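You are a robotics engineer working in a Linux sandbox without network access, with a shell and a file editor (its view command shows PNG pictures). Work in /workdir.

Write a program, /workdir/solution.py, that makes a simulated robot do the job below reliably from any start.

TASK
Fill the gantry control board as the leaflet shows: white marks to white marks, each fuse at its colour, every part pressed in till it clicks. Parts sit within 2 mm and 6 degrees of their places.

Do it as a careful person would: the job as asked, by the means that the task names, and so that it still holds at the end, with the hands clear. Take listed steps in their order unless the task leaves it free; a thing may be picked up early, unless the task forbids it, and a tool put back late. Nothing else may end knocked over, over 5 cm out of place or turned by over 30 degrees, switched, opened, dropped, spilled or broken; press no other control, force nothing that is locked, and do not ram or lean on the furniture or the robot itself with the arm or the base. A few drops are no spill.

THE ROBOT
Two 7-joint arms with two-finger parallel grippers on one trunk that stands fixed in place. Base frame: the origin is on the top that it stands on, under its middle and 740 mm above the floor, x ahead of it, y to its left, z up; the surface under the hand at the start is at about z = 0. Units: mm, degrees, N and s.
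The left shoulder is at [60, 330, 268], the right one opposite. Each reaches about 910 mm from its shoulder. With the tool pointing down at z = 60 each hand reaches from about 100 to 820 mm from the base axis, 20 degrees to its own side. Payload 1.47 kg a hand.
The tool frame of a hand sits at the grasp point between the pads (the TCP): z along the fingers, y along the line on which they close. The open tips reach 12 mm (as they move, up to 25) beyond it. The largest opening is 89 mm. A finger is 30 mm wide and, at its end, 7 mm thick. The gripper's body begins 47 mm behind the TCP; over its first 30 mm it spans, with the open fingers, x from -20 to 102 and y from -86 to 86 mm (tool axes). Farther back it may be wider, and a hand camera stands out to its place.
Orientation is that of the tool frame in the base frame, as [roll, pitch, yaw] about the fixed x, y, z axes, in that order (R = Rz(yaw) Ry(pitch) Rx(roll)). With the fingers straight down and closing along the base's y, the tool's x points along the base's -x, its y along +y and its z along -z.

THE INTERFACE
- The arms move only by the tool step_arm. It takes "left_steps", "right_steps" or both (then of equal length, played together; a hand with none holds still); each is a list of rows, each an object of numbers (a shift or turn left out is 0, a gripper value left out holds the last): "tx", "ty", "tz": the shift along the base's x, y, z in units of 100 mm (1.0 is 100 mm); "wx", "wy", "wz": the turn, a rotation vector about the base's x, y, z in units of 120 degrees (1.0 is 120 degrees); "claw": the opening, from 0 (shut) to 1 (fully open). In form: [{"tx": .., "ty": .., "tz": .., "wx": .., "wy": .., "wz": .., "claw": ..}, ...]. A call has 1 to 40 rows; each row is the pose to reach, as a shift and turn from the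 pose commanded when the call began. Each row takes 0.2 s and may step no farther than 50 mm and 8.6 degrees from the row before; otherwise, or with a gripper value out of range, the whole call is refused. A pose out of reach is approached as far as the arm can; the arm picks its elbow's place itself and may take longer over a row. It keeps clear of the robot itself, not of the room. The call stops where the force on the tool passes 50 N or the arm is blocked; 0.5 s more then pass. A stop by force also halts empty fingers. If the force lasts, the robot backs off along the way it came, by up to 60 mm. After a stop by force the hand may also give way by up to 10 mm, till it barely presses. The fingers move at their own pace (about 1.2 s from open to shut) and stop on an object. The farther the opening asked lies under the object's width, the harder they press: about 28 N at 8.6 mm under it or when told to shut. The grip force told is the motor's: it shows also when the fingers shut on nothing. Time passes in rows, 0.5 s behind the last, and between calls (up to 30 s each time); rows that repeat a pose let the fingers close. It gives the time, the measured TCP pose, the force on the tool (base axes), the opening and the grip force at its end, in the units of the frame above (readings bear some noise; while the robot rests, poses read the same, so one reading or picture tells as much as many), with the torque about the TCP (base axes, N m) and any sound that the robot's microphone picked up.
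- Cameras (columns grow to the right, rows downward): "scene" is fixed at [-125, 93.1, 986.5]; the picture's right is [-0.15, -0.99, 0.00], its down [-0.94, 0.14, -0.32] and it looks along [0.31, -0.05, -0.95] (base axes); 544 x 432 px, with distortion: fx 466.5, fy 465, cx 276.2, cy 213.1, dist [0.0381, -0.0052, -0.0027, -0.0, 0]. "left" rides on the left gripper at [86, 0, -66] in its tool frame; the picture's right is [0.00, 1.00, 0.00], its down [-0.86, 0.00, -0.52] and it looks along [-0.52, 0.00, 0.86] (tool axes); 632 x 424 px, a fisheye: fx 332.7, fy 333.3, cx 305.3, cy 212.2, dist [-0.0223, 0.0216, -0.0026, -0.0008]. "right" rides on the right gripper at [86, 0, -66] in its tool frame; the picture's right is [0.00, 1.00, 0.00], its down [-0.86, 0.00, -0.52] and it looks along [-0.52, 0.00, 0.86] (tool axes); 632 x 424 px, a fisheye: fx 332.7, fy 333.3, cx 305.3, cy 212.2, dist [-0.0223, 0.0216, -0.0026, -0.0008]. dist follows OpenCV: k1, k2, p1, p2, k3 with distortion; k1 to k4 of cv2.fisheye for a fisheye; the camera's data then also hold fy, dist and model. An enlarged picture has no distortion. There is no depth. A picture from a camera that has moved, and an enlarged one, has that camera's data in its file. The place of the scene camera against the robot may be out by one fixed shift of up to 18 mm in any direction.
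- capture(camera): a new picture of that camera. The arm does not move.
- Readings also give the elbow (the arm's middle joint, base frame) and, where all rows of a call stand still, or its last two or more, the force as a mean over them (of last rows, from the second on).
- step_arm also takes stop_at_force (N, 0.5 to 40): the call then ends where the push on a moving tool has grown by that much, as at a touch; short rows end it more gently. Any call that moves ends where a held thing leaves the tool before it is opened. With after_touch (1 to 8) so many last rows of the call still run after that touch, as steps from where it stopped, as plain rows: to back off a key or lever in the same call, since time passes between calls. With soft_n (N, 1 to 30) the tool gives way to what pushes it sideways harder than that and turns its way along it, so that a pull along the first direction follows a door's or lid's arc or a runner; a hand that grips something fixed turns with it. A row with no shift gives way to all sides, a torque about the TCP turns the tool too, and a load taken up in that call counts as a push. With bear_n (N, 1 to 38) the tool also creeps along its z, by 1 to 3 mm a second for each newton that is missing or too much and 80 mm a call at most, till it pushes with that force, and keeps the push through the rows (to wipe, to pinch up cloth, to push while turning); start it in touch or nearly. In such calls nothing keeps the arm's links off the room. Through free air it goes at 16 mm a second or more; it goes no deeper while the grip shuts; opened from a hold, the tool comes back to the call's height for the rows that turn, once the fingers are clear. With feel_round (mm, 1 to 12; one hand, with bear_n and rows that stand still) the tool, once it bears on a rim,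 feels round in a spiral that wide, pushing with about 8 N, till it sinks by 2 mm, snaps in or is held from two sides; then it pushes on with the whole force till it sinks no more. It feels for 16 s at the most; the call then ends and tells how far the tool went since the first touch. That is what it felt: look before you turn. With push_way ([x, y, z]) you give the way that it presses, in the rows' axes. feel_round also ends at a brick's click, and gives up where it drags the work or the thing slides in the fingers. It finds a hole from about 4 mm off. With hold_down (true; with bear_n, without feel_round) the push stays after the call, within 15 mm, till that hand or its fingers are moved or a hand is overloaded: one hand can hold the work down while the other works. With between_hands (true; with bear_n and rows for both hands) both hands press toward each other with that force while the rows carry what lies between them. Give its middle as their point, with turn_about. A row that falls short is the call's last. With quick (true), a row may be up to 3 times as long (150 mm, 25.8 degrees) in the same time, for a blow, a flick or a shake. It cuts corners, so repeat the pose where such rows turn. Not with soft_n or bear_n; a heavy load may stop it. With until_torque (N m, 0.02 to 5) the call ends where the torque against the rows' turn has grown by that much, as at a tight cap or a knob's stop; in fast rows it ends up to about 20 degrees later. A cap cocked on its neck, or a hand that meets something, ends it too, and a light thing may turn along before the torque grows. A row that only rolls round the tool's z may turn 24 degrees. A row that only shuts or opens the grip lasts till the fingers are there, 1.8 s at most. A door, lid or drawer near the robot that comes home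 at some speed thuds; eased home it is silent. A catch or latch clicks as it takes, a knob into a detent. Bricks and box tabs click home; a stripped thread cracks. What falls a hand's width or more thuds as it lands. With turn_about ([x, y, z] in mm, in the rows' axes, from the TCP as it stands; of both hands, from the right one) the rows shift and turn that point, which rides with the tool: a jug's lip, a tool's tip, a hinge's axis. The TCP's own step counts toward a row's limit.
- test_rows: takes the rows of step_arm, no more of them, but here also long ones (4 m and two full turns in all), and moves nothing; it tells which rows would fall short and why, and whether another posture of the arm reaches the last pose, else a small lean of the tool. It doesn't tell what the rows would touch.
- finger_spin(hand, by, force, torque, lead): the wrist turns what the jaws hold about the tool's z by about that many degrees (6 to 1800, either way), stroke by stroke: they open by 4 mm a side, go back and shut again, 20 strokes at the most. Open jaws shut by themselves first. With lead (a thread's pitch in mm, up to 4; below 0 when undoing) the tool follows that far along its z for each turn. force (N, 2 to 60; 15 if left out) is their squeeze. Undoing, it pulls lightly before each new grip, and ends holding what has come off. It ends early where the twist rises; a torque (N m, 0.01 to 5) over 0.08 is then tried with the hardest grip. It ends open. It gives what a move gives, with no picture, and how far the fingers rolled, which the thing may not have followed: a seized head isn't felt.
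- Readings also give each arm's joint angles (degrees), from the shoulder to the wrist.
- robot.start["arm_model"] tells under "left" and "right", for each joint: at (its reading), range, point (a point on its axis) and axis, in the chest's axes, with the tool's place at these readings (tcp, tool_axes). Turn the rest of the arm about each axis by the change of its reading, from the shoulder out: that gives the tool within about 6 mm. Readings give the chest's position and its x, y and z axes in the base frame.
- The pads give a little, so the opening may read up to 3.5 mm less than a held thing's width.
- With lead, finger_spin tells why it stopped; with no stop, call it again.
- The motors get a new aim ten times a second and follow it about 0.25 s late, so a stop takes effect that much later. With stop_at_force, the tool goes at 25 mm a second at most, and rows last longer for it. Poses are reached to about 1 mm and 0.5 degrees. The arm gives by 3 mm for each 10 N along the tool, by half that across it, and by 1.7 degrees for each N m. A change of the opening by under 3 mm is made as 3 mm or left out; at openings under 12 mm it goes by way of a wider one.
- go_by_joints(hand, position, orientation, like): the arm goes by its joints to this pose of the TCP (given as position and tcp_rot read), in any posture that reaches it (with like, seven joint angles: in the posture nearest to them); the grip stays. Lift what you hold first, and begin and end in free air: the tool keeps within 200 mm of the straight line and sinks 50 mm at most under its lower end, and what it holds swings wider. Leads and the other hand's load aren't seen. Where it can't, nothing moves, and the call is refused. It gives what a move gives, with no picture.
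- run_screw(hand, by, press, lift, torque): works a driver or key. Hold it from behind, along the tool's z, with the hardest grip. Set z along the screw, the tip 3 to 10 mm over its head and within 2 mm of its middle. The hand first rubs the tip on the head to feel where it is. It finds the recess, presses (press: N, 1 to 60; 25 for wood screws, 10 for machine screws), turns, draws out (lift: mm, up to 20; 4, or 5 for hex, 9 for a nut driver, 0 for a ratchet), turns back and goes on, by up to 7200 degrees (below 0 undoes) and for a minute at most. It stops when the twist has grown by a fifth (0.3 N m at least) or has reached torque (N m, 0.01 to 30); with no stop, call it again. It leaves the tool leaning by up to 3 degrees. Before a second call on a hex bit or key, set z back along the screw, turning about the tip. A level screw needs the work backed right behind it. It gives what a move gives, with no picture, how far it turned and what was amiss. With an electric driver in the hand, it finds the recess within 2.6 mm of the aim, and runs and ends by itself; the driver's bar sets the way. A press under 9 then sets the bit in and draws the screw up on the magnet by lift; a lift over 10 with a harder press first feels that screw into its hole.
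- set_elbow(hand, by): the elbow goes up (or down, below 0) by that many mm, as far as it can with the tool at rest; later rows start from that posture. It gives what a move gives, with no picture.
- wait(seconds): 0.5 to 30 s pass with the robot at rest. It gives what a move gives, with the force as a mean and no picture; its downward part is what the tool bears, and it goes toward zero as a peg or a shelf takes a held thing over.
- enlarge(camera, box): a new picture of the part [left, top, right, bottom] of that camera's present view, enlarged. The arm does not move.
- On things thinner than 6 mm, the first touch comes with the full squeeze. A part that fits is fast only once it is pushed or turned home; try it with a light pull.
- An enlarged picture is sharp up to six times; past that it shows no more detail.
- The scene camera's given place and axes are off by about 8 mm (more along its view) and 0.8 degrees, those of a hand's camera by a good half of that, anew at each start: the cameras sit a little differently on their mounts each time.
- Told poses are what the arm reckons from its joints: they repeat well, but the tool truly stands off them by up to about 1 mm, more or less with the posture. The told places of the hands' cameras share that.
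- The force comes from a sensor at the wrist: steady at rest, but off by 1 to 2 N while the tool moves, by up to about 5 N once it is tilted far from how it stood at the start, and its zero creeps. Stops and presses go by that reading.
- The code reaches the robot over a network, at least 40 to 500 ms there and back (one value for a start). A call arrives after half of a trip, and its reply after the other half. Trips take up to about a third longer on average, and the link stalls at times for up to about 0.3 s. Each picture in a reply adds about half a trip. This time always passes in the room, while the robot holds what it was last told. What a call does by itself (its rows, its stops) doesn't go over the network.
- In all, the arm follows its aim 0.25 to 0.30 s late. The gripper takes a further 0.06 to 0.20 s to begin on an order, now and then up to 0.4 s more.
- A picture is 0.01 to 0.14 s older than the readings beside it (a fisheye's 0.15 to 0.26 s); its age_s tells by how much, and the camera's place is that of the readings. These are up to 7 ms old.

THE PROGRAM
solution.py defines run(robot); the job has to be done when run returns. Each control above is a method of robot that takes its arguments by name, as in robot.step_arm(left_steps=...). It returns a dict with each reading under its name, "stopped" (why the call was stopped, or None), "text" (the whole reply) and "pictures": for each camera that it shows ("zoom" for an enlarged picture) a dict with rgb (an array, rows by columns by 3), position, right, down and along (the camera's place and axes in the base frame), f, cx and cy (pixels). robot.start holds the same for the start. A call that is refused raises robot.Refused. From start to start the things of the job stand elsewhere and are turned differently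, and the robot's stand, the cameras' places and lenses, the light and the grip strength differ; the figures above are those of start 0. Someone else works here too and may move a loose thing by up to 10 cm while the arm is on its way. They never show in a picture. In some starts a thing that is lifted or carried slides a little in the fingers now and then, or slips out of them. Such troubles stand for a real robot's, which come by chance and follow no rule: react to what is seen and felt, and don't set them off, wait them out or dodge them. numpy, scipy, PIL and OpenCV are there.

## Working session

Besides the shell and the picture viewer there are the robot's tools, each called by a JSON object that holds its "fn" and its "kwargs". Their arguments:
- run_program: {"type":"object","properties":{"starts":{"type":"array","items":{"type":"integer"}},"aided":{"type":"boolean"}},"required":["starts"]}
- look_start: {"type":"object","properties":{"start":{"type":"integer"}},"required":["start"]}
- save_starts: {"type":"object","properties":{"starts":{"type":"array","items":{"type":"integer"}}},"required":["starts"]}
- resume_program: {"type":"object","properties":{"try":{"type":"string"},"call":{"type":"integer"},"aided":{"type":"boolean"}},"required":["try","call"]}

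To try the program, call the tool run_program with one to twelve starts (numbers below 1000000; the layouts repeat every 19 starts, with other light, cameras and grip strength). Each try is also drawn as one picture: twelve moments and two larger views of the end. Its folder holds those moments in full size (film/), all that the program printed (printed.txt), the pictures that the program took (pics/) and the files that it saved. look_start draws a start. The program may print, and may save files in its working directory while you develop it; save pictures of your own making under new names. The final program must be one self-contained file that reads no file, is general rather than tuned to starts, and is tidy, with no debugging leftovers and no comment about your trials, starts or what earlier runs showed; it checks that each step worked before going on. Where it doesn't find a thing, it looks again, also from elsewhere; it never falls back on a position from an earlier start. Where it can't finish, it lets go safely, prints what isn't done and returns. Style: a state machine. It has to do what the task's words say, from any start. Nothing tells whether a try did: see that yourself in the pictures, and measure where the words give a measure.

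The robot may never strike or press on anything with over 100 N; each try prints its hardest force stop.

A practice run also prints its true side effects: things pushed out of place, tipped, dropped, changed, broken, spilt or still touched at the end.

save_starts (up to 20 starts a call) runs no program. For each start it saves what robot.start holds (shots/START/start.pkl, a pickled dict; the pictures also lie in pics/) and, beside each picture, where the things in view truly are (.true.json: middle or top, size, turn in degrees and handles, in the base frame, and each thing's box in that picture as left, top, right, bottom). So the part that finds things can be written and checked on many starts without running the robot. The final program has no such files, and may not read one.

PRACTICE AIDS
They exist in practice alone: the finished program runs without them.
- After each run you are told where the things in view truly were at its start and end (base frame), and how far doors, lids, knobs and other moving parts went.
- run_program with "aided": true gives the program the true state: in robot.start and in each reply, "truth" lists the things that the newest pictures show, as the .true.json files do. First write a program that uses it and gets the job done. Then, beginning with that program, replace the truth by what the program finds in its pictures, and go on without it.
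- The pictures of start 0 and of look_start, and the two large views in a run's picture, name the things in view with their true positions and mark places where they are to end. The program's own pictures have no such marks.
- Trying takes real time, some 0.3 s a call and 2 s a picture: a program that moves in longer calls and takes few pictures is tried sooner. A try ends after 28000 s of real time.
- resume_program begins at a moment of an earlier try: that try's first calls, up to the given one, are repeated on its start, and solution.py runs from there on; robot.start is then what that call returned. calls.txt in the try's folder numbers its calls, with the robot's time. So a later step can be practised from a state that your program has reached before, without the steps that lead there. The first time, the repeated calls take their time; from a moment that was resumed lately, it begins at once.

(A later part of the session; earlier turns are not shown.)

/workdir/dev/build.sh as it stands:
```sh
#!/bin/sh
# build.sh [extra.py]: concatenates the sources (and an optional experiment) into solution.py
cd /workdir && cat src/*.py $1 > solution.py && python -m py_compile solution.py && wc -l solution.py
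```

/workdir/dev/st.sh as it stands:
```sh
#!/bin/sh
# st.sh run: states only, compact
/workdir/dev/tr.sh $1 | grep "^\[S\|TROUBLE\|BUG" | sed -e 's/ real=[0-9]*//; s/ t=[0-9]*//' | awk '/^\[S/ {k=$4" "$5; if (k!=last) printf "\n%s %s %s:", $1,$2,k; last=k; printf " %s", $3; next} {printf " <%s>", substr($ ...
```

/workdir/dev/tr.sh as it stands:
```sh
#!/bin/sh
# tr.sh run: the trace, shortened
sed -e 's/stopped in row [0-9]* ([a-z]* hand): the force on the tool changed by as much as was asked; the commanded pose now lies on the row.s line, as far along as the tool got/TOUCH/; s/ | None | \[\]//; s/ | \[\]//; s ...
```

{"fn": "run_program", "kwargs": {"starts": [124,143,145,90,91,92,97,101,102,117,122,119]}}

```text
start 124: the program ran to its end; ended at 1398 s after 791 calls; force stops 0; side effects: none; picture: runs/054_start124/film.png
truly, at the start (base frame, mm): purple stepper driver middle [368.0, 296.0, 12.0], turned 140.0 degrees; green terminal block middle [404.0, 232.0, 12.0], turned -155.0 degrees; purple stepper driver middle [505.0, 360.0, 12.0], turned 71.0 degrees; green terminal block middle [233.0, -256.0, 12.0], turned -86.0 degrees; purple stepper driver middle [219.0, 368.0, 12.0], turned 177.0 degrees; green terminal block middle [403.0, -8.0, 7.0], turned 101.0 degrees; red fuse middle [350.0, -24.0, 15.0], turned 87.0 degrees; blue fuse middle [171.0, -1.0, 3.0], turned 95.0 degrees; yellow fuse middle [190.0, -140.0, 3.0], turned 123.0 degrees; black relay middle [122.0, 221.0, 18.0], turned 117.0 degrees; black relay middle [325.0, 370.0, 18.0], turned 136.0 degrees; blue processor module middle [144.0, 126.0, 10.0], turned 23.0 degrees; brown capacitor middle [141.0, -6.0, 9.0], turned -86.0 degrees; control board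 leaflet middle [534.0, 75.0, 133.0], turned -90.0 degrees; pink parts holder middle [335.0, -145.0, 8.0], turned -90.0 degrees; white puzzle piece middle [380.0, -318.0, 16.0], turned 96.0 degrees
truly, at the end (base frame, mm): purple stepper driver middle [301.0, 79.0, 26.0], turned -90.0 degrees; green terminal block middle [351.0, 79.0, 27.0], turned -90.0 degrees; purple stepper driver middle [301.0, 175.0, 26.0], turned -90.0 degrees; green terminal block middle [351.0, 175.0, 27.0], turned -90.0 degrees; purple stepper driver middle [301.0, 127.0, 26.0], turned -91.0 degrees; green terminal block middle [351.0, 127.0, 26.0], turned -90.0 degrees; red fuse middle [245.0, 76.0, 24.0], turned -90.0 degrees; blue fuse middle [245.0, 46.0, 24.0], turned -90.0 degrees; yellow fuse middle [245.0, 16.0, 24.0], turned 90.0 degrees; black relay middle [247.0, 126.0, 32.0], turned -90.0 degrees; black relay middle [247.0, 178.0, 32.0], turned -90.0 degrees; blue processor module middle [317.0, -8.0, 24.0], turned -90.0 degrees; brown capacitor middle [327.0, 35.0, 34.0], turned -90.0 degrees; pink puzzle piece middle [340.0, -425.0, 16.0], turned 176.0 degrees; white puzzle piece middle [380.0, -318.0, 16.0], turned 96.0 degrees; dark output flange middle [302.0, 600.0, 26.0], turned -80.0 degrees
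DRIVER Y: the left hand was stopped (left hand): the held thing left the tool; the commanded pose is now the measured one.
20 A: the right hand was stopped (right hand): the held thing left the tool; the commanded pose is now the measured one.
RELAY A: the left hand was stopped (left hand): the held thing left the tool; the commanded pose is now the measured one.
All parts are seated.
time 1397.9 real 1235 seated 13

start 143: the program ran to its end; ended at 1275 s after 678 calls; force stops 0; side effects: none; picture: runs/054_start143/film.png
truly, at the start (base frame, mm): purple stepper driver middle [367.0, 296.0, 12.0], turned 140.0 degrees; green terminal block middle [404.0, 232.0, 12.0], turned -155.0 degrees; purple stepper driver middle [505.0, 360.0, 12.0], turned 71.0 degrees; green terminal block middle [233.0, -256.0, 12.0], turned -86.0 degrees; purple stepper driver middle [219.0, 368.0, 12.0], turned 177.0 degrees; green terminal block middle [403.0, -8.0, 7.0], turned 101.0 degrees; red fuse middle [350.0, -24.0, 15.0], turned 87.0 degrees; blue fuse middle [171.0, -1.0, 3.0], turned 95.0 degrees; yellow fuse middle [190.0, -140.0, 3.0], turned 123.0 degrees; black relay middle [122.0, 221.0, 18.0], turned 117.0 degrees; black relay middle [325.0, 370.0, 18.0], turned 136.0 degrees; blue processor module middle [144.0, 126.0, 10.0], turned 23.0 degrees; brown capacitor middle [141.0, -6.0, 9.0], turned -86.0 degrees; control board leaflet middle [534.0, 75.0, 133.0], turned -90.0 degrees; pink parts holder middle [335.0, -145.0, 8.0], turned -90.0 degrees; white puzzle piece middle [380.0, -318.0, 16.0], turned 96.0 degrees
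truly, at the end (base frame, mm): purple stepper driver middle [301.0, 127.0, 26.0], turned -90.0 degrees; green terminal block middle [351.0, 175.0, 27.0], turned -90.0 degrees; purple stepper driver middle [301.0, 175.0, 26.0], turned -90.0 degrees; green terminal block middle [351.0, 79.0, 26.0], turned -90.0 degrees; purple stepper driver middle [301.0, 79.0, 26.0], turned -90.0 degrees; green terminal block middle [351.0, 127.0, 26.0], turned -90.0 degrees; red fuse middle [245.0, 76.0, 24.0], turned -90.0 degrees; blue fuse middle [245.0, 46.0, 24.0], turned -90.0 degrees; yellow fuse middle [245.0, 16.0, 24.0], turned -90.0 degrees; black relay middle [247.0, 126.0, 32.0], turned -90.0 degrees; black relay middle [247.0, 178.0, 32.0], turned -90.0 degrees; blue processor module middle [317.0, -8.0, 24.0], turned -90.0 degrees; brown capacitor middle [327.0, 36.0, 34.0], turned -90.0 degrees; pink puzzle piece middle [340.0, -425.0, 16.0], turned 176.0 degrees; white puzzle piece middle [380.0, -318.0, 16.0], turned 96.0 degrees; dark output flange middle [302.0, 600.0, 26.0], turned -80.0 degrees
PROCESSOR: the right fingers shut to 13 mm and not on the red fuse.
All parts are seated.
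time 1275.0 real 1088 seated 13

start 145: the program ran to its end; ended at 1188 s after 771 calls; force stops 0; side effects: none; picture: runs/054_start145/film.png
truly, at the start (base frame, mm): purple stepper driver middle [361.0, 370.0, 12.0], turned 34.0 degrees; green terminal block middle [92.0, 123.0, 12.0], turned -109.0 degrees; purple stepper driver middle [234.0, 372.0, 12.0], turned -178.0 degrees; green terminal block middle [79.0, 232.0, 12.0], turned 113.0 degrees; purple stepper driver middle [322.0, 439.0, 12.0], turned 77.0 degrees; green terminal block middle [143.0, 65.0, 7.0], turned -80.0 degrees; red fuse middle [300.0, 58.0, 7.0], turned 92.0 degrees; blue fuse middle [345.0, 81.0, 3.0], turned -89.0 degrees; yellow fuse middle [235.0, -22.0, 3.0], turned 36.0 degrees; black relay middle [314.0, 379.0, 18.0], turned 16.0 degrees; black relay middle [278.0, 496.0, 18.0], turned 35.0 degrees; blue processor module middle [54.0, 448.0, 10.0], turned 133.0 degrees; brown capacitor middle [116.0, -93.0, 9.0], turned 114.0 degrees; control board leaflet middle [504.0, 207.0, 133.0], turned -88.0 degrees; pink parts holder middle [175.0, -41.0, 8.0], turned -65.0 degrees; white puzzle piece middle [330.0, -218.0, 16.0], turned 96.0 degrees
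truly, at the end (base frame, mm): purple stepper driver middle [251.0, 227.0, 26.0], turned -90.0 degrees; green terminal block middle [301.0, 227.0, 27.0], turned -90.0 degrees; purple stepper driver middle [251.0, 179.0, 26.0], turned -90.0 degrees; green terminal block middle [301.0, 179.0, 27.0], turned -91.0 degrees; purple stepper driver middle [251.0, 275.0, 26.0], turned -90.0 degrees; green terminal block middle [301.0, 275.0, 26.0], turned -90.0 degrees; red fuse middle [195.0, 176.0, 24.0], turned -90.0 degrees; blue fuse middle [195.0, 146.0, 24.0], turned 90.0 degrees; yellow fuse middle [195.0, 116.0, 24.0], turned -90.0 degrees; black relay middle [197.0, 226.0, 32.0], turned -90.0 degrees; black relay middle [197.0, 278.0, 32.0], turned -90.0 degrees; blue processor module middle [267.0, 92.0, 24.0], turned -90.0 degrees; brown capacitor middle [277.0, 136.0, 34.0], turned -90.0 degrees; wooden puzzle frame middle [265.0, -490.0, 9.0], turned -90.0 degrees; pink puzzle piece middle [290.0, -325.0, 16.0], turned 176.0 degrees; control board leaflet middle [504.0, 207.0, 133.0], turned -88.0 degrees
All parts are seated.
time 1187.5 real 1161 seated 13

start 90: the program ran to its end; ended at 902 s after 600 calls; force stops 0; side effects: none; picture: runs/054_start90/film.png
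truly, at the start (base frame, mm): purple stepper driver middle [290.0, 300.0, 12.0], turned 122.0 degrees; green terminal block middle [385.0, -107.0, 12.0], turned -46.0 degrees; purple stepper driver middle [196.0, 135.0, 12.0], turned -40.0 degrees; green terminal block middle [489.0, -269.0, 12.0], turned -50.0 degrees; purple stepper driver middle [403.0, 250.0, 12.0], turned -115.0 degrees; green terminal block middle [459.0, -65.0, 12.0], turned -29.0 degrees; red fuse middle [300.0, -148.0, 3.0], turned 171.0 degrees; blue fuse middle [259.0, -240.0, 3.0], turned -24.0 degrees; yellow fuse middle [386.0, -297.0, 3.0], turned -99.0 degrees; black relay middle [171.0, 83.0, 18.0], turned -144.0 degrees; black relay middle [420.0, 313.0, 18.0], turned 136.0 degrees; blue processor module middle [481.0, 35.0, 10.0], turned -132.0 degrees; brown capacitor middle [490.0, -221.0, 9.0], turned 141.0 degrees; pink parts holder middle [385.0, -195.0, 8.0], turned -90.0 degrees; white puzzle piece middle [430.0, -368.0, 16.0], turned 96.0 degrees; green puzzle piece middle [295.0, -368.0, 16.0], turned -8.0 degrees
truly, at the end (base frame, mm): purple stepper driver middle [351.0, 125.0, 26.0], turned -90.0 degrees; green terminal block middle [401.0, 77.0, 26.0], turned -90.0 degrees; purple stepper driver middle [351.0, 29.0, 26.0], turned -90.0 degrees; green terminal block middle [401.0, 29.0, 26.0], turned -90.0 degrees; purple stepper driver middle [351.0, 77.0, 26.0], turned -90.0 degrees; green terminal block middle [401.0, 125.0, 26.0], turned -90.0 degrees; red fuse middle [295.0, 26.0, 24.0], turned 90.0 degrees; blue fuse middle [295.0, -4.0, 24.0], turned -90.0 degrees; yellow fuse middle [295.0, -34.0, 24.0], turned -90.0 degrees; black relay middle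 [297.0, 76.0, 32.0], turned -90.0 degrees; black relay middle [297.0, 128.0, 32.0], turned -90.0 degrees; blue processor module middle [367.0, -58.0, 24.0], turned -90.0 degrees; brown capacitor middle [377.0, -14.0, 34.0], turned -90.0 degrees; dark output flange middle [352.0, 550.0, 26.0], turned -80.0 degrees; pink puzzle piece middle [390.0, -475.0, 16.0], turned 176.0 degrees; red puzzle piece middle [280.0, -480.0, 16.0], turned 10.0 degrees
All parts are seated.
time 902.0 real 973 seated 13

start 91: the program ran to its end; ended at 1263 s after 815 calls; force stops 0; side effects: none; picture: runs/054_start91/film.png
truly, at the start (base frame, mm): purple stepper driver middle [374.0, 273.0, 12.0], turned -66.0 degrees; green terminal block middle [170.0, -125.0, 12.0], turned -2.0 degrees; purple stepper driver middle [394.0, 204.0, 12.0], turned -146.0 degrees; green terminal block middle [440.0, -168.0, 12.0], turned -65.0 degrees; purple stepper driver middle [420.0, -102.0, 12.0], turned 179.0 degrees; green terminal block middle [181.0, -62.0, 7.0], turned 78.0 degrees; red fuse middle [246.0, -121.0, 3.0], turned 126.0 degrees; blue fuse middle [178.0, -307.0, 3.0], turned -52.0 degrees; yellow fuse middle [160.0, -170.0, 3.0], turned -160.0 degrees; black relay middle [127.0, 92.0, 18.0], turned 164.0 degrees; black relay middle [237.0, 321.0, 18.0], turned 163.0 degrees; blue processor module middle [441.0, 43.0, 10.0], turned -45.0 degrees; brown capacitor middle [402.0, -298.0, 9.0], turned 85.0 degrees; pink parts holder middle [335.0, -195.0, 8.0], turned -90.0 degrees; control board leaflet middle [582.0, 28.0, 133.0], turned -90.0 degrees; white puzzle piece middle [380.0, -368.0, 16.0], turned 96.0 degrees
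truly, at the end (base frame, mm): purple stepper driver middle [301.0, 77.0, 26.0], turned -90.0 degrees; green terminal block middle [351.0, 77.0, 26.0], turned -90.0 degrees; purple stepper driver middle [301.0, 125.0, 26.0], turned -90.0 degrees; green terminal block middle [351.0, 29.0, 26.0], turned -90.0 degrees; purple stepper driver middle [301.0, 29.0, 26.0], turned -90.0 degrees; green terminal block middle [351.0, 125.0, 27.0], turned -90.0 degrees; red fuse middle [245.0, 26.0, 24.0], turned -90.0 degrees; blue fuse middle [245.0, -4.0, 24.0], turned -90.0 degrees; yellow fuse middle [245.0, -34.0, 24.0], turned -90.0 degrees; black relay middle [247.0, 76.0, 32.0], turned -90.0 degrees; black relay middle [247.0, 128.0, 32.0], turned -90.0 degrees; blue processor module middle [317.0, -58.0, 24.0], turned -90.0 degrees; brown capacitor middle [327.0, -14.0, 34.0], turned -90.0 degrees; pink puzzle piece middle [340.0, -475.0, 16.0], turned 176.0 degrees; dark output flange middle [302.0, 550.0, 26.0], turned -80.0 degrees; white puzzle piece middle [380.0, -368.0, 16.0], turned 96.0 degrees
15 A: the left hand was stopped (left hand): the held thing left the tool; the commanded pose is now the measured one.
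15 A: the left hand ends 11 mm from its aim.
10 A: the left hand was stopped (left hand): the held thing left the tool; the commanded pose is now the measured one.
10 A: the left fingers met something 15 mm early.
10 A: the right hand was stopped (right hand): the held thing left the tool; the commanded pose is now the measured one.
All parts are seated.
time 1262.7 real 1176 seated 13

start 92: the program ran to its end; ended at 925 s after 603 calls; force stops 0; side effects: none; picture: runs/054_start92/film.png
truly, at the start (base frame, mm): purple stepper driver middle [383.0, 435.0, 12.0], turned 6.0 degrees; green terminal block middle [479.0, 147.0, 12.0], turned 111.0 degrees; purple stepper driver middle [349.0, 328.0, 12.0], turned 52.0 degrees; green terminal block middle [263.0, -175.0, 12.0], turned -77.0 degrees; purple stepper driver middle [176.0, 75.0, 12.0], turned -64.0 degrees; green terminal block middle [142.0, -57.0, 12.0], turned 7.0 degrees; red fuse middle [273.0, 56.0, 15.0], turned 23.0 degrees; blue fuse middle [276.0, -107.0, 3.0], turned -175.0 degrees; yellow fuse middle [188.0, 26.0, 3.0], turned -66.0 degrees; black relay middle [165.0, 190.0, 18.0], turned -44.0 degrees; black relay middle [286.0, 374.0, 18.0], turned -9.0 degrees; blue processor module middle [227.0, 193.0, 10.0], turned 118.0 degrees; brown capacitor middle [418.0, -182.0, 9.0], turned -5.0 degrees; control board leaflet middle [629.0, 58.0, 133.0], turned -89.0 degrees; pink parts holder middle [385.0, -95.0, 8.0], turned -90.0 degrees; dark output flange middle [352.0, 650.0, 26.0], turned -80.0 degrees
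truly, at the end (base frame, mm): purple stepper driver middle [351.0, 225.0, 26.0], turned -90.0 degrees; green terminal block middle [401.0, 177.0, 26.0], turned -90.0 degrees; purple stepper driver middle [351.0, 129.0, 26.0], turned -90.0 degrees; green terminal block middle [401.0, 225.0, 26.0], turned -90.0 degrees; purple stepper driver middle [351.0, 177.0, 26.0], turned -90.0 degrees; green terminal block middle [401.0, 129.0, 26.0], turned -90.0 degrees; red fuse middle [295.0, 126.0, 24.0], turned -90.0 degrees; blue fuse middle [295.0, 96.0, 24.0], turned -90.0 degrees; yellow fuse middle [295.0, 66.0, 24.0], turned -90.0 degrees; black relay middle [297.0, 228.0, 32.0], turned -90.0 degrees; black relay middle [297.0, 176.0, 32.0], turned -90.0 degrees; blue processor module middle [367.0, 42.0, 24.0], turned -90.0 degrees; brown capacitor middle [377.0, 86.0, 34.0], turned -90.0 degrees; pink puzzle piece middle [390.0, -375.0, 16.0], turned 176.0 degrees; wooden puzzle frame middle [365.0, -540.0, 9.0], turned -90.0 degrees; red puzzle piece middle [280.0, -380.0, 16.0], turned 10.0 degrees
All parts are seated.
time 924.4 real 932 seated 13

start 97: the program ran to its end; ended at 1132 s after 717 calls; force stops 0; side effects: none; picture: runs/054_start97/film.png
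truly, at the start (base frame, mm): purple stepper driver middle [358.0, 300.0, 12.0], turned -124.0 degrees; green terminal block middle [140.0, -220.0, 12.0], turned 13.0 degrees; purple stepper driver middle [228.0, 243.0, 12.0], turned 150.0 degrees; green terminal block middle [404.0, -42.0, 12.0], turned 135.0 degrees; purple stepper driver middle [163.0, 160.0, 12.0], turned 71.0 degrees; green terminal block middle [411.0, 86.0, 12.0], turned -14.0 degrees; red fuse middle [230.0, -127.0, 3.0], turned -50.0 degrees; blue fuse middle [364.0, -93.0, 6.0], turned 90.0 degrees; yellow fuse middle [466.0, -203.0, 3.0], turned 54.0 degrees; black relay middle [311.0, 236.0, 18.0], turned -142.0 degrees; black relay middle [297.0, 292.0, 18.0], turned -50.0 degrees; blue processor module middle [337.0, 373.0, 10.0], turned -17.0 degrees; brown capacitor middle [456.0, -258.0, 9.0], turned 26.0 degrees; pink parts holder middle [335.0, -195.0, 8.0], turned -90.0 degrees; control board leaflet middle [576.0, 56.0, 133.0], turned -91.0 degrees; white puzzle piece middle [380.0, -368.0, 16.0], turned 96.0 degrees
truly, at the end (base frame, mm): purple stepper driver middle [301.0, 77.0, 26.0], turned -90.0 degrees; green terminal block middle [351.0, 29.0, 26.0], turned -89.0 degrees; purple stepper driver middle [301.0, 125.0, 26.0], turned -90.0 degrees; green terminal block middle [351.0, 77.0, 26.0], turned -90.0 degrees; purple stepper driver middle [301.0, 29.0, 26.0], turned -90.0 degrees; green terminal block middle [351.0, 125.0, 27.0], turned -90.0 degrees; red fuse middle [245.0, 26.0, 24.0], turned -90.0 degrees; blue fuse middle [245.0, -4.0, 24.0], turned -90.0 degrees; yellow fuse middle [245.0, -34.0, 24.0], turned -90.0 degrees; black relay middle [247.0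, 76.0, 32.0], turned -90.0 degrees; black relay middle [247.0, 128.0, 32.0], turned -90.0 degrees; blue processor module middle [317.0, -58.0, 24.0], turned -90.0 degrees; brown capacitor middle [327.0, -14.0, 34.0], turned -90.0 degrees; pink puzzle piece middle [340.0, -475.0, 16.0], turned 176.0 degrees; dark output flange middle [302.0, 550.0, 26.0], turned -80.0 degrees; white puzzle piece middle [380.0, -368.0, 16.0], turned 96.0 degrees
DRIVER X: the right hand was stopped (right hand): the held thing left the tool; the commanded pose is now the measured one.
RELAY A: the left hand was stopped in row 5 (left hand): the held thing left the tool; the commanded pose is now the measured one.
All parts are seated.
time 1132.0 real 1092 seated 13

start 101: the program ran to its end; ended at 1380 s after 727 calls; force stops 0; side effects: none; picture: runs/054_start101/film.png
truly, at the start (base frame, mm): purple stepper driver middle [275.0, 260.0, 12.0], turned 58.0 degrees; green terminal block middle [176.0, -150.0, 12.0], turned 30.0 degrees; purple stepper driver middle [377.0, 206.0, 12.0], turned -88.0 degrees; green terminal block middle [132.0, -108.0, 12.0], turned 116.0 degrees; purple stepper driver middle [302.0, 203.0, 12.0], turned 92.0 degrees; green terminal block middle [324.0, -305.0, 12.0], turned 42.0 degrees; red fuse middle [387.0, -124.0, 12.0], turned -158.0 degrees; blue fuse middle [413.0, -202.0, 3.0], turned 91.0 degrees; yellow fuse middle [412.0, -168.0, 3.0], turned -62.0 degrees; black relay middle [154.0, 27.0, 18.0], turned -21.0 degrees; black relay middle [198.0, -81.0, 18.0], turned 177.0 degrees; blue processor module middle [541.0, 209.0, 10.0], turned 106.0 degrees; brown capacitor middle [419.0, -38.0, 9.0],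 turned -120.0 degrees; control board leaflet middle [550.0, -50.0, 133.0], turned -93.0 degrees; pink parts holder middle [333.0, -192.0, 8.0], turned -91.0 degrees; white puzzle piece middle [380.0, -368.0, 16.0], turned 96.0 degrees
truly, at the end (base frame, mm): purple stepper driver middle [301.0, 125.0, 26.0], turned -90.0 degrees; green terminal block middle [351.0, 77.0, 26.0], turned -90.0 degrees; purple stepper driver middle [301.0, 77.0, 26.0], turned -90.0 degrees; green terminal block middle [351.0, 125.0, 26.0], turned -90.0 degrees; purple stepper driver middle [301.0, 29.0, 26.0], turned -90.0 degrees; green terminal block middle [351.0, 29.0, 26.0], turned -90.0 degrees; red fuse middle [245.0, 26.0, 24.0], turned -90.0 degrees; blue fuse middle [245.0, -4.0, 24.0], turned -90.0 degrees; yellow fuse middle [245.0, -34.0, 24.0], turned -90.0 degrees; black relay middle [247.0, 128.0, 32.0], turned -90.0 degrees; black relay middle [247.0, 76.0, 32.0], turned -90.0 degrees; blue processor module middle [317.0, -58.0, 25.0], turned -90.0 degrees; brown capacitor middle [327.0, -14.0, 34.0], turned -90.0 degrees; pink puzzle piece middle [340.0, -475.0, 16.0], turned 176.0 degrees; dark output flange middle [302.0, 550.0, 26.0], turned -80.0 degrees; white puzzle piece middle [380.0, -368.0, 16.0], turned 96.0 degrees
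2200 uF: the left arm has no posture for that pose.
20 A: the right hand was stopped in row 7 (right hand): the held thing left the tool; the commanded pose is now the measured one.
All parts are seated.
time 1379.4 real 1139 seated 13

start 102: the program ran to its end; ended at 1854 s after 1128 calls; force stops 0; side effects: none; picture: runs/054_start102/film.png
truly, at the start (base frame, mm): purple stepper driver middle [276.0, 221.0, 12.0], turned -140.0 degrees; green terminal block middle [291.0, -161.0, 12.0], turned 135.0 degrees; purple stepper driver middle [470.0, 6.0, 12.0], turned -80.0 degrees; green terminal block middle [236.0, -298.0, 12.0], turned -48.0 degrees; purple stepper driver middle [206.0, 307.0, 12.0], turned -68.0 degrees; green terminal block middle [475.0, -43.0, 12.0], turned 38.0 degrees; red fuse middle [511.0, -202.0, 3.0], turned -121.0 degrees; blue fuse middle [449.0, -230.0, 3.0], turned 100.0 degrees; yellow fuse middle [307.0, -258.0, 3.0], turned 178.0 degrees; black relay middle [360.0, 256.0, 18.0], turned 98.0 degrees; black relay middle [221.0, 237.0, 18.0], turned -107.0 degrees; blue processor module middle [337.0, 363.0, 10.0], turned -145.0 degrees; brown capacitor middle [218.0, -111.0, 9.0], turned 179.0 degrees; control board leaflet middle [621.0, 48.0, 133.0], turned -91.0 degrees; pink parts holder middle [385.0, -195.0, 8.0], turned -90.0 degrees; white puzzle piece middle [430.0, -368.0, 16.0], turned 96.0 degrees
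truly, at the end (base frame, mm): purple stepper driver middle [351.0, 29.0, 26.0], turned -90.0 degrees; green terminal block middle [401.0, 125.0, 26.0], turned -90.0 degrees; purple stepper driver middle [351.0, 125.0, 26.0], turned -90.0 degrees; green terminal block middle [401.0, 77.0, 27.0], turned -90.0 degrees; purple stepper driver middle [351.0, 77.0, 26.0], turned -90.0 degrees; green terminal block middle [401.0, 29.0, 26.0], turned -91.0 degrees; red fuse middle [295.0, 26.0, 24.0], turned -90.0 degrees; blue fuse middle [295.0, -4.0, 24.0], turned -90.0 degrees; yellow fuse middle [295.0, -34.0, 24.0], turned -90.0 degrees; black relay middle [297.0, 128.0, 32.0], turned -90.0 degrees; black relay middle [297.0, 76.0, 32.0], turned -90.0 degrees; blue processor module middle [367.0, -58.0, 24.0], turned -90.0 degrees; brown capacitor middle [377.0, -13.0, 34.0], turned -90.0 degrees; dark output flange middle [352.0, 550.0, 26.0], turned -80.0 degrees; pink puzzle piece middle [390.0, -475.0, 16.0], turned 176.0 degrees; red puzzle piece middle [280.0, -480.0, 16.0], turned 10.0 degrees
PROCESSOR: the left hand was stopped in row 7 (left hand): the held thing left the tool; the commanded pose is now the measured one.
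MOTOR Y: the left hand was stopped in row 7 (left hand): the held thing left the tool; the commanded pose is now the measured one.
10 A: the right hand was stopped (right hand): the held thing left the tool; the commanded pose is now the measured one.
10 A: the left hand was stopped (left hand): the held thing left the tool; the commanded pose is now the measured one.
10 A: the fingers have no room round the red fuse.
All parts are seated.
time 1854.2 real 1621 seated 13

start 117: the program ran to its end; ended at 1109 s after 675 calls; force stops 0; side effects: none; picture: runs/054_start117/film.png
truly, at the start (base frame, mm): purple stepper driver middle [442.0, 289.0, 12.0], turned -100.0 degrees; green terminal block middle [391.0, 22.0, 12.0], turned -139.0 degrees; purple stepper driver middle [124.0, 221.0, 12.0], turned 46.0 degrees; green terminal block middle [372.0, -113.0, 7.0], turned -177.0 degrees; purple stepper driver middle [183.0, 56.0, 12.0], turned -152.0 degrees; green terminal block middle [382.0, -160.0, 12.0], turned 168.0 degrees; red fuse middle [244.0, 48.0, 15.0], turned 84.0 degrees; blue fuse middle [434.0, -15.0, 3.0], turned -148.0 degrees; yellow fuse middle [237.0, -132.0, 10.0], turned 159.0 degrees; black relay middle [370.0, 276.0, 18.0], turned -155.0 degrees; black relay middle [184.0, 131.0, 18.0], turned 30.0 degrees; blue processor module middle [28.0, 139.0, 10.0], turned 153.0 degrees; brown capacitor middle [406.0, -267.0, 9.0], turned -91.0 degrees; control board leaflet middle [579.0, 35.0, 133.0], turned -90.0 degrees; pink parts holder middle [215.0, -232.0, 8.0], turned -64.0 degrees; white puzzle piece middle [380.0, -368.0, 16.0], turned 96.0 degrees
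truly, at the end (base frame, mm): purple stepper driver middle [301.0, 77.0, 26.0], turned -90.0 degrees; green terminal block middle [351.0, 29.0, 26.0], turned -90.0 degrees; purple stepper driver middle [301.0, 29.0, 26.0], turned -90.0 degrees; green terminal block middle [351.0, 77.0, 26.0], turned -90.0 degrees; purple stepper driver middle [301.0, 125.0, 26.0], turned -90.0 degrees; green terminal block middle [351.0, 125.0, 26.0], turned -90.0 degrees; red fuse middle [245.0, 26.0, 24.0], turned -90.0 degrees; blue fuse middle [245.0, -4.0, 24.0], turned -90.0 degrees; yellow fuse middle [245.0, -34.0, 24.0], turned -90.0 degrees; black relay middle [247.0, 128.0, 32.0], turned -90.0 degrees; black relay middle [247.0, 76.0, 32.0], turned -90.0 degrees; blue processor module middle [317.0, -58.0, 24.0], turned -90.0 degrees; brown capacitor middle [326.0, -15.0, 34.0], turned -90.0 degrees; pink puzzle piece middle [340.0, -475.0, 16.0], turned 176.0 degrees; dark output flange middle [302.0, 550.0, 26.0], turned -80.0 degrees; white puzzle piece middle [380.0, -368.0, 16.0], turned 96.0 degrees
All parts are seated.
time 1108.4 real 1052 seated 13

start 122: the program ran to its end; ended at 1104 s after 765 calls; force stops 0; side effects: none; picture: runs/054_start122/film.png
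truly, at the start (base frame, mm): purple stepper driver middle [334.0, 371.0, 12.0], turned 17.0 degrees; green terminal block middle [560.0, -120.0, 12.0], turned -26.0 degrees; purple stepper driver middle [183.0, 269.0, 12.0], turned -90.0 degrees; green terminal block middle [240.0, 47.0, 12.0], turned -63.0 degrees; purple stepper driver middle [245.0, 354.0, 12.0], turned 112.0 degrees; green terminal block middle [466.0, 145.0, 12.0], turned 179.0 degrees; red fuse middle [401.0, 76.0, 15.0], turned 108.0 degrees; blue fuse middle [338.0, 61.0, 8.0], turned 90.0 degrees; yellow fuse middle [461.0, 87.0, 3.0], turned 17.0 degrees; black relay middle [319.0, 431.0, 18.0], turned 30.0 degrees; black relay middle [150.0, 402.0, 18.0], turned -94.0 degrees; blue processor module middle [434.0, 384.0, 10.0], turned -53.0 degrees; brown capacitor middle [202.0, -56.0, 9.0], turned 170.0 degrees; pink parts holder middle [385.0, -45.0, 8.0], turned -90.0 degrees; control board leaflet middle [607.0, 129.0, 133.0], turned -89.0 degrees; dark output flange middle [352.0, 700.0, 26.0], turned -80.0 degrees
truly, at the end (base frame, mm): purple stepper driver middle [351.0, 227.0, 26.0], turned -90.0 degrees; green terminal block middle [401.0, 179.0, 26.0], turned -90.0 degrees; purple stepper driver middle [351.0, 179.0, 26.0], turned -89.0 degrees; green terminal block middle [401.0, 275.0, 26.0], turned -90.0 degrees; purple stepper driver middle [351.0, 275.0, 26.0], turned -90.0 degrees; green terminal block middle [401.0, 227.0, 26.0], turned -90.0 degrees; red fuse middle [295.0, 176.0, 24.0], turned 90.0 degrees; blue fuse middle [295.0, 146.0, 24.0], turned 90.0 degrees; yellow fuse middle [295.0, 116.0, 24.0], turned -90.0 degrees; black relay middle [297.0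, 278.0, 32.0], turned -90.0 degrees; black relay middle [297.0, 226.0, 32.0], turned -90.0 degrees; blue processor module middle [367.0, 92.0, 24.0], turned -90.0 degrees; brown capacitor middle [377.0, 136.0, 34.0], turned -90.0 degrees; wooden puzzle frame middle [365.0, -490.0, 9.0], turned -90.0 degrees; pink puzzle piece middle [390.0, -325.0, 16.0], turned 176.0 degrees; red puzzle piece middle [280.0, -330.0, 16.0], turned 10.0 degrees
20 A: the left hand was stopped (left hand): the held thing left the tool; the commanded pose is now the measured one.
20 A: the left hand was stopped in row 4 (left hand): the held thing left the tool; the commanded pose is now the measured one.
All parts are seated.
time 1103.7 real 1109 seated 13

start 119: the program ran to its end; ended at 1127 s after 686 calls; force stops 0; side effects: none; picture: runs/054_start119/film.png
truly, at the start (base frame, mm): purple stepper driver middle [355.0, 313.0, 12.0], turned -16.0 degrees; green terminal block middle [442.0, -41.0, 12.0], turned -24.0 degrees; purple stepper driver middle [193.0, 296.0, 12.0], turned 165.0 degrees; green terminal block middle [201.0, -116.0, 12.0], turned -103.0 degrees; purple stepper driver middle [399.0, -83.0, 12.0], turned 90.0 degrees; green terminal block middle [122.0, 57.0, 12.0], turned -170.0 degrees; red fuse middle [327.0, -95.0, 5.0], turned 90.0 degrees; blue fuse middle [191.0, -156.0, 3.0], turned 145.0 degrees; yellow fuse middle [435.0, -152.0, 3.0], turned -3.0 degrees; black relay middle [418.0, 97.0, 18.0], turned -18.0 degrees; black relay middle [233.0, 235.0, 18.0], turned 97.0 degrees; blue processor module middle [113.0, -18.0, 10.0], turned 125.0 degrees; brown capacitor middle [423.0, 35.0, 9.0], turned -162.0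 degrees; pink parts holder middle [388.0, -232.0, 8.0], turned -84.0 degrees; control board leaflet middle [573.0, 78.0, 133.0], turned -92.0 degrees; white puzzle piece middle [380.0, -368.0, 16.0], turned 96.0 degrees
truly, at the end (base frame, mm): purple stepper driver middle [301.0, 77.0, 26.0], turned -90.0 degrees; green terminal block middle [351.0, 29.0, 27.0], turned -90.0 degrees; purple stepper driver middle [301.0, 125.0, 26.0], turned -91.0 degrees; green terminal block middle [351.0, 77.0, 26.0], turned -90.0 degrees; purple stepper driver middle [301.0, 29.0, 26.0], turned -90.0 degrees; green terminal block middle [351.0, 125.0, 26.0], turned -90.0 degrees; red fuse middle [245.0, 26.0, 24.0], turned -90.0 degrees; blue fuse middle [245.0, -4.0, 24.0], turned -90.0 degrees; yellow fuse middle [245.0, -34.0, 24.0], turned -90.0 degrees; black relay middle [247.0, 76.0, 32.0], turned -90.0 degrees; black relay middle [247.0, 128.0, 32.0], turned -90.0 degrees; blue processor module middle [317.0, -58.0, 24.0], turned -90.0 degrees; brown capacitor middle [327.0, -14.0, 34.0], turned -90.0 degrees; pink puzzle piece middle [340.0, -475.0, 16.0], turned 176.0 degrees; dark output flange middle [302.0, 550.0, 26.0], turned -80.0 degrees; white puzzle piece middle [380.0, -368.0, 16.0], turned 96.0 degrees
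All parts are seated.
time 1126.5 real 1123 seated 13
```

```bash
cd /workdir; dev/st.sh 054_start102 | head -120
```

```text
[S0 c0] None : begin survey choose
[S3 c74] PROCESSOR : locate approach aim pick <the left hand was stopped in row 7 (left> recover search locate approach aim pick route insert release verify choose
[S18 c140] DRIVER X: locate approach aim pick route insert release verify choose
[S27 c167] DRIVER Y: locate approach aim pick route insert release verify choose
[S36 c196] DRIVER Z: locate approach aim pick route insert release verify choose
[S45 c223] MOTOR X: locate approach aim pick route insert release verify choose
[S54 c252] MOTOR Y: locate approach aim pick <the left hand was stopped in row 7 (left> recover search locate approach aim pick route insert release verify choose
[S69 c310] MOTOR Z: locate approach aim pick route insert release verify choose
[S78 c337] 2200 uF: locate approach aim pick route pass_over route insert release verify choose
[S89 c393] 20 A: locate approach aim pick route lay_down locate approach aim pick route pass_over route insert release verify choose
[S106 c478] 15 A: locate approach aim pick route lay_down locate approach aim pick route pass_over route insert release verify choose
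[S123 c564] 10 A: locate approach aim pick route pass_over <the right hand was stopped (right hand):> recover search locate approach make_room nudge approach make_room nudge approach make_room nudge approach aim pick route lay_down locate approach aim pick route pass_over route insert <the left hand was stopped (left hand): t> recover search locate approach make_room nudge <the fingers have no room round the red f> recover locate approach make_room nudge approach make_room nudge approach aim pick route insert release verify search locate survey locate locate approach make_room nudge approach make_room nudge give_up choose
[S188 c906] RELAY A: locate approach aim pick route insert release verify choose
[S197 c933] RELAY B: locate approach aim pick route insert release verify choose
[S206 c962] None : review choose
[S208 c989] 10 A: locate approach make_room nudge approach aim pick route lay_down locate approach aim pick route pass_over route insert release verify choose
[S228 c1096] None : review finish
```

```bash
cd /workdir; diff -r src /tmp/src_054 && echo same; dev/build.sh; cmp solution.py /tmp/solution_054.py && echo clean; wc -l solution.py
```

```text
same
2759 solution.py
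clean
2759 solution.py
```

```bash
cd /workdir; ls runs/054_start102; grep -n "10 A" runs/054_start102/printed.txt | cut -c1-260 | head -150
```

```text
bench.pkl
calls.txt
film
film.png
log.pkl
moves.pkl
pics
printed.txt
snaps.pkl
solution.py
start.pkl
states.pkl
trace.txt
3:10 A: the right hand was stopped (right hand): the held thing left the tool; the commanded pose is now the measured one.
4:10 A: the left hand was stopped (left hand): the held thing left the tool; the commanded pose is now the measured one.
5:10 A: the fingers have no room round the red fuse.
```

```bash
cd /workdir; cat src/l_job.py
```

```text
# --------------------------------------------------------------- the job

@dataclass
class Effort:
    """What has been spent on the present step."""
    states: int = 0
    troubles: int = 0
    mishaps: int = 0
    misses: int = 0
    tours: int = 0
    nudges: int = 0
    presses: int = 0


class Job:
    """The state machine: each state is a method that gives the next state."""

    MOST = Effort(states=120, troubles=14, mishaps=3, misses=4, tours=3, nudges=7, presses=2)
    MOST_REVIEWS_WITHOUT_GAIN = 3
    # How high a seated part may seem to stand, without and with a click.
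    HOME = (2.0, 3.0)

    def __init__(self, robot):
        self.rig, self.bench = Rig(robot), Bench()
        self.mover = Mover(self.rig, self.bench)
        self.scout, self.planner = Scout(self.mover), Planner(self.mover)
        self.hands = Hands(self.mover, self.scout, self.planner)
        self.socket = self.part = self.move = self.taking = self.last_seen = None
        self.agenda, self.done, self.done_at_reviews = list(SOCKETS), [], []
        self.spent, self.clicked, self.jams = Effort(), False, []

    def run(self):
        """Go from state to state. Whatever goes wrong in one leads to recovery, and too much of it to giving up."""
        state = self.begin
        while state:
            self.spent.states += 1
            if self.spent.states == self.MOST.states:
                state = self.give_up
            elif self.spent.states == self.MOST.states + 10:
                state = self.finish
            try:
                state = state()
            except Exception as trouble:
                print(f'{self.socket.name if self.socket else "Survey"}: {trouble}.')
                self.spent.troubles += 1
                state = self.give_up if self.spent.troubles == self.MOST.troubles else self.recover

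    def begin(self):
        for hand in HANDS:
            works(self.rig.glide, hand, moved(self.rig.tool(hand), max(0, 320 - self.rig.tool(hand)[2, 3]) * Z))
        return self.survey

    def survey(self):
        if self.spent.tours == self.MOST.tours:
            return self.give_up
        self.spent.tours, self.spent.misses = self.spent.tours + 1, 0
        self.scout.survey()
        return self.locate if self.socket else self.choose

    def choose(self):
        """Turn to the leaflet's next step."""
        self.socket = self.part = self.move = None
        self.spent, self.clicked, self.jams = Effort(), False, []
        self.planner.barred.clear()
        if (self.rig.pops or not self.agenda) and self.done_at_reviews.count(len(self.done)) < self.MOST_REVIEWS_WITHOUT_GAIN:
            return self.review
        if not self.agenda:
            return self.finish
        self.socket = self.agenda.pop(0)
        return self.verify if self.socket in self.bench.seated else self.locate

    def review(self):
        """Look over the seated parts again, at the end or when one was heard to come out.
        Those that may have come loose are taken up anew, and so are the steps that failed."""
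        pops, self.rig.pops = self.rig.pops, []
        self.done_at_reviews.append(len(self.done))
        self.done = [socket for socket in self.done
                     if all(norm((self.bench.seated[socket].middle - pop)[:2]) > 70 for pop in pops)
                     and any(height < self.HOME[True] for height in self.hands.heights(socket))]
        self.agenda = [socket for socket in SOCKETS if socket not in self.done]
        return self.choose if self.agenda else self.finish

    def locate(self):
        """Choose the loose part to take next, and measure it closely unless it plainly stands upright. What lies
        close to the socket goes first, as it could not be got at later; what was lost is looked for till it is found."""
        kind, self.move = self.socket.kind, None
        loose, doubtful = ([part for part in parts if part.kind is kind] for parts in (self.bench.loose, self.bench.doubtful))
        lost = self.spent.mishaps and not self.spent.tours and kind in self.bench.missing(loose)
        parts = (self.spent.mishaps < self.MOST.mishaps and self.bench.crowding(self.socket)
                 or not lost and loose or doubtful)
        if not parts or self.spent.misses >= self.MOST.misses:
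            return self.survey
        self.part = max(parts, key=lambda part: (part.kind is not kind, part.worth))
        self.part = self.scout.confirmed(self.part, self.spent.mishaps > 0)
        self.spent.misses = 0 if self.part else self.spent.misses + 1
        return self.approach if self.part else self.locate

    def search(self):
        self.spent.mishaps += 1
        self.scout.search_near(self.last_seen)
        return self.locate

    def approach(self):
        self.move = self.planner.picking(self.part, self.socket if self.part.kind is self.socket.kind else None)
        if not self.move:
            return self.make_room
        if works(self.hands.hover, self.move):
            return self.aim
        self.planner.bar(self.move, 25.0)
        return self.approach

    def make_room(self):
        """The fingers cannot get round the part, so a loose neighbour is moved first if one can be."""
        distances = {other: norm(other.middle - self.part.middle) for other in self.bench.loose if other is not self.part}
        for other in sorted(distances, key=distances.get):
            if distances[other] < 70 and self.planner.picking(other, None):
                self.planner.barred.clear()
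                self.part = self.scout.confirmed(other, True)
                return self.approach if self.part else self.locate
        return self.nudge

    def nudge(self):
        """Push the part toward a place with more room."""
        if self.spent.nudges == self.MOST.nudges:
            return self.give_up
        self.spent.nudges += 1
        before, jams, self.jams = self.part.middle, self.jams, []
        push, self.move = self.planner.nudging(self.part, jams) or (None, None)
        self.planner.barred.clear()
        if not push:
            raise Trouble(f'the fingers have no room round the {self.part.kind.name}')
        self.hands.nudge(self.part, push, self.move)
        self.part, self.move = self.scout.confirmed(self.part, True), None
        if self.part and norm(self.part.middle - before) < 5:
            self.jams = jams + [heading(push.way)]
        return self.approach if self.part else self.locate

    def aim(self):
        """Measure the part once more from the fingers' place over it."""
        part = self.part
        seen = self.hands.sight_loose(self.move.hand, part)
        if seen:
            distance, angle = gap(part.pose, seen.pose)
            part.pose = seen.pose
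            if distance < 2.5 and angle < 12:
                return self.pick
            self.spent.misses += 1
            if self.spent.misses < self.MOST.misses:
                return self.approach
        self.planner.bar(self.move)
        part.worth, self.last_seen, self.spent.misses = 0.1, part.middle, 0
        return self.search

    def pick(self):
        self.hands.pick(self.part, self.move)
        return self.route

    def route(self):
        """See how the part sits in the fingers, and choose its way from there."""
        hands, obstacles, self.move = self.hands, self.bench.obstacles(), None
        shows = hands.sight_held()
        self.spent.mishaps += not shows
        if not shows or hands.kind is not self.socket.kind:
            return self.lay_down
        self.move = self.planner.seating(hands.hand, hands.grasp, self.socket, obstacles)
        if self.move:
            return self.insert
        for taken in self.planner.takings(hands.hand, hands.grasp, self.socket, obstacles)[:2]:
            self.move, self.taking = self.planner.meeting(hands.hand, hands.grasp, taken) or (None, None)
            if self.move:
                return self.pass_over
        return self.lay_down

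    def pass_over(self):
        self.hands.pass_over(self.move, self.taking)
        return self.route

    def lay_down(self):
        hands = self.hands
        self.move = self.planner.setting_down(hands.hand, hands.kind, hands.grasp)
        if not self.move:
            raise Trouble('there is no free spot on the table')
        self.part = hands.lay_down(self.move)
        return self.locate if self.spent.states < self.MOST.states else self.give_up

    def insert(self):
        self.clicked = self.hands.insert(self.socket, self.move)
        return self.release

    def release(self):
        """Leave the part in its socket."""
        self.bench.seated[self.socket] = Part(self.socket.kind, self.bench.board @ self.socket.seat)
        self.part = self.move = None
        self.spent.presses = 0
        self.hands.let_go(7)
        return self.verify

    def verify(self):
        """A part is home when it has clicked, or been pressed once more, and shows at
        the height of its seat. One that will not go home is taken for a loose one."""
        height = next(self.hands.heights(self.socket), None)
        if height is not None and height < self.HOME[self.clicked] and (self.clicked or self.spent.presses):
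            self.done.append(self.socket)
            return self.choose
        if height is not None and self.spent.presses < self.MOST.presses:
            return self.press
        self.last_seen, self.clicked = self.bench.seated.pop(self.socket).middle, False
        return self.search

    def press(self):
        self.spent.presses += 1
        self.move = self.planner.pressing(self.socket)
        if self.move:
            self.clicked |= self.hands.press_home(self.move)
        return self.verify

    def recover(self):
        """Go on from what the hands now hold."""
        hands, move, self.move = self.hands, self.move, None
        if not self.socket:
            return self.begin
        if hands.grasp and self.rig.grip(hands.hand, 0) < 1.0:
            self.last_seen = hands.held().middle
            if norm(hands.held().pose[:3, 3] - apply(self.bench.board, self.socket.seat[:3, 3])) < 20:
                return self.release
            hands.let_go(20)
            return self.search
        for hand in HANDS:
            if self.rig.tool(hand)[2, 3] < 70:
                works(hands.rise, hand, 40)
        self.spent.mishaps += 1
        if move:
            self.planner.bar(move)
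        if hands.grasp:
            worth_keeping = self.spent.mishaps % self.MOST.mishaps and hands.grips(hands.hand, hands.grasp.hold)
            return self.route if worth_keeping else self.lay_down
        if self.part:
            self.part.worth = 0.0
        return self.verify if self.socket in self.bench.seated else self.locate

    def give_up(self):
        self.spent.states = max(self.spent.states, self.MOST.states)
        if self.hands.grasp:
            return self.lay_down
        return self.choose if self.socket else self.finish

    def finish(self):
        """Leave the hands empty and clear of the work, and tell what is not done."""
        steps = [self.hands.lower_and_let_go] if self.hands.grasp else []
        for step in steps + [partial(self.mover.park, hand) for hand in HANDS]:
            try:
                step()
            except Exception as trouble:
                print(f'Finish: {trouble}.')
        missing = [socket.name for socket in SOCKETS if socket not in self.done]
        print('Not done: ' + ', '.join(missing) if missing else 'All parts are seated.')


def run(robot):
    Job(robot).run()
```

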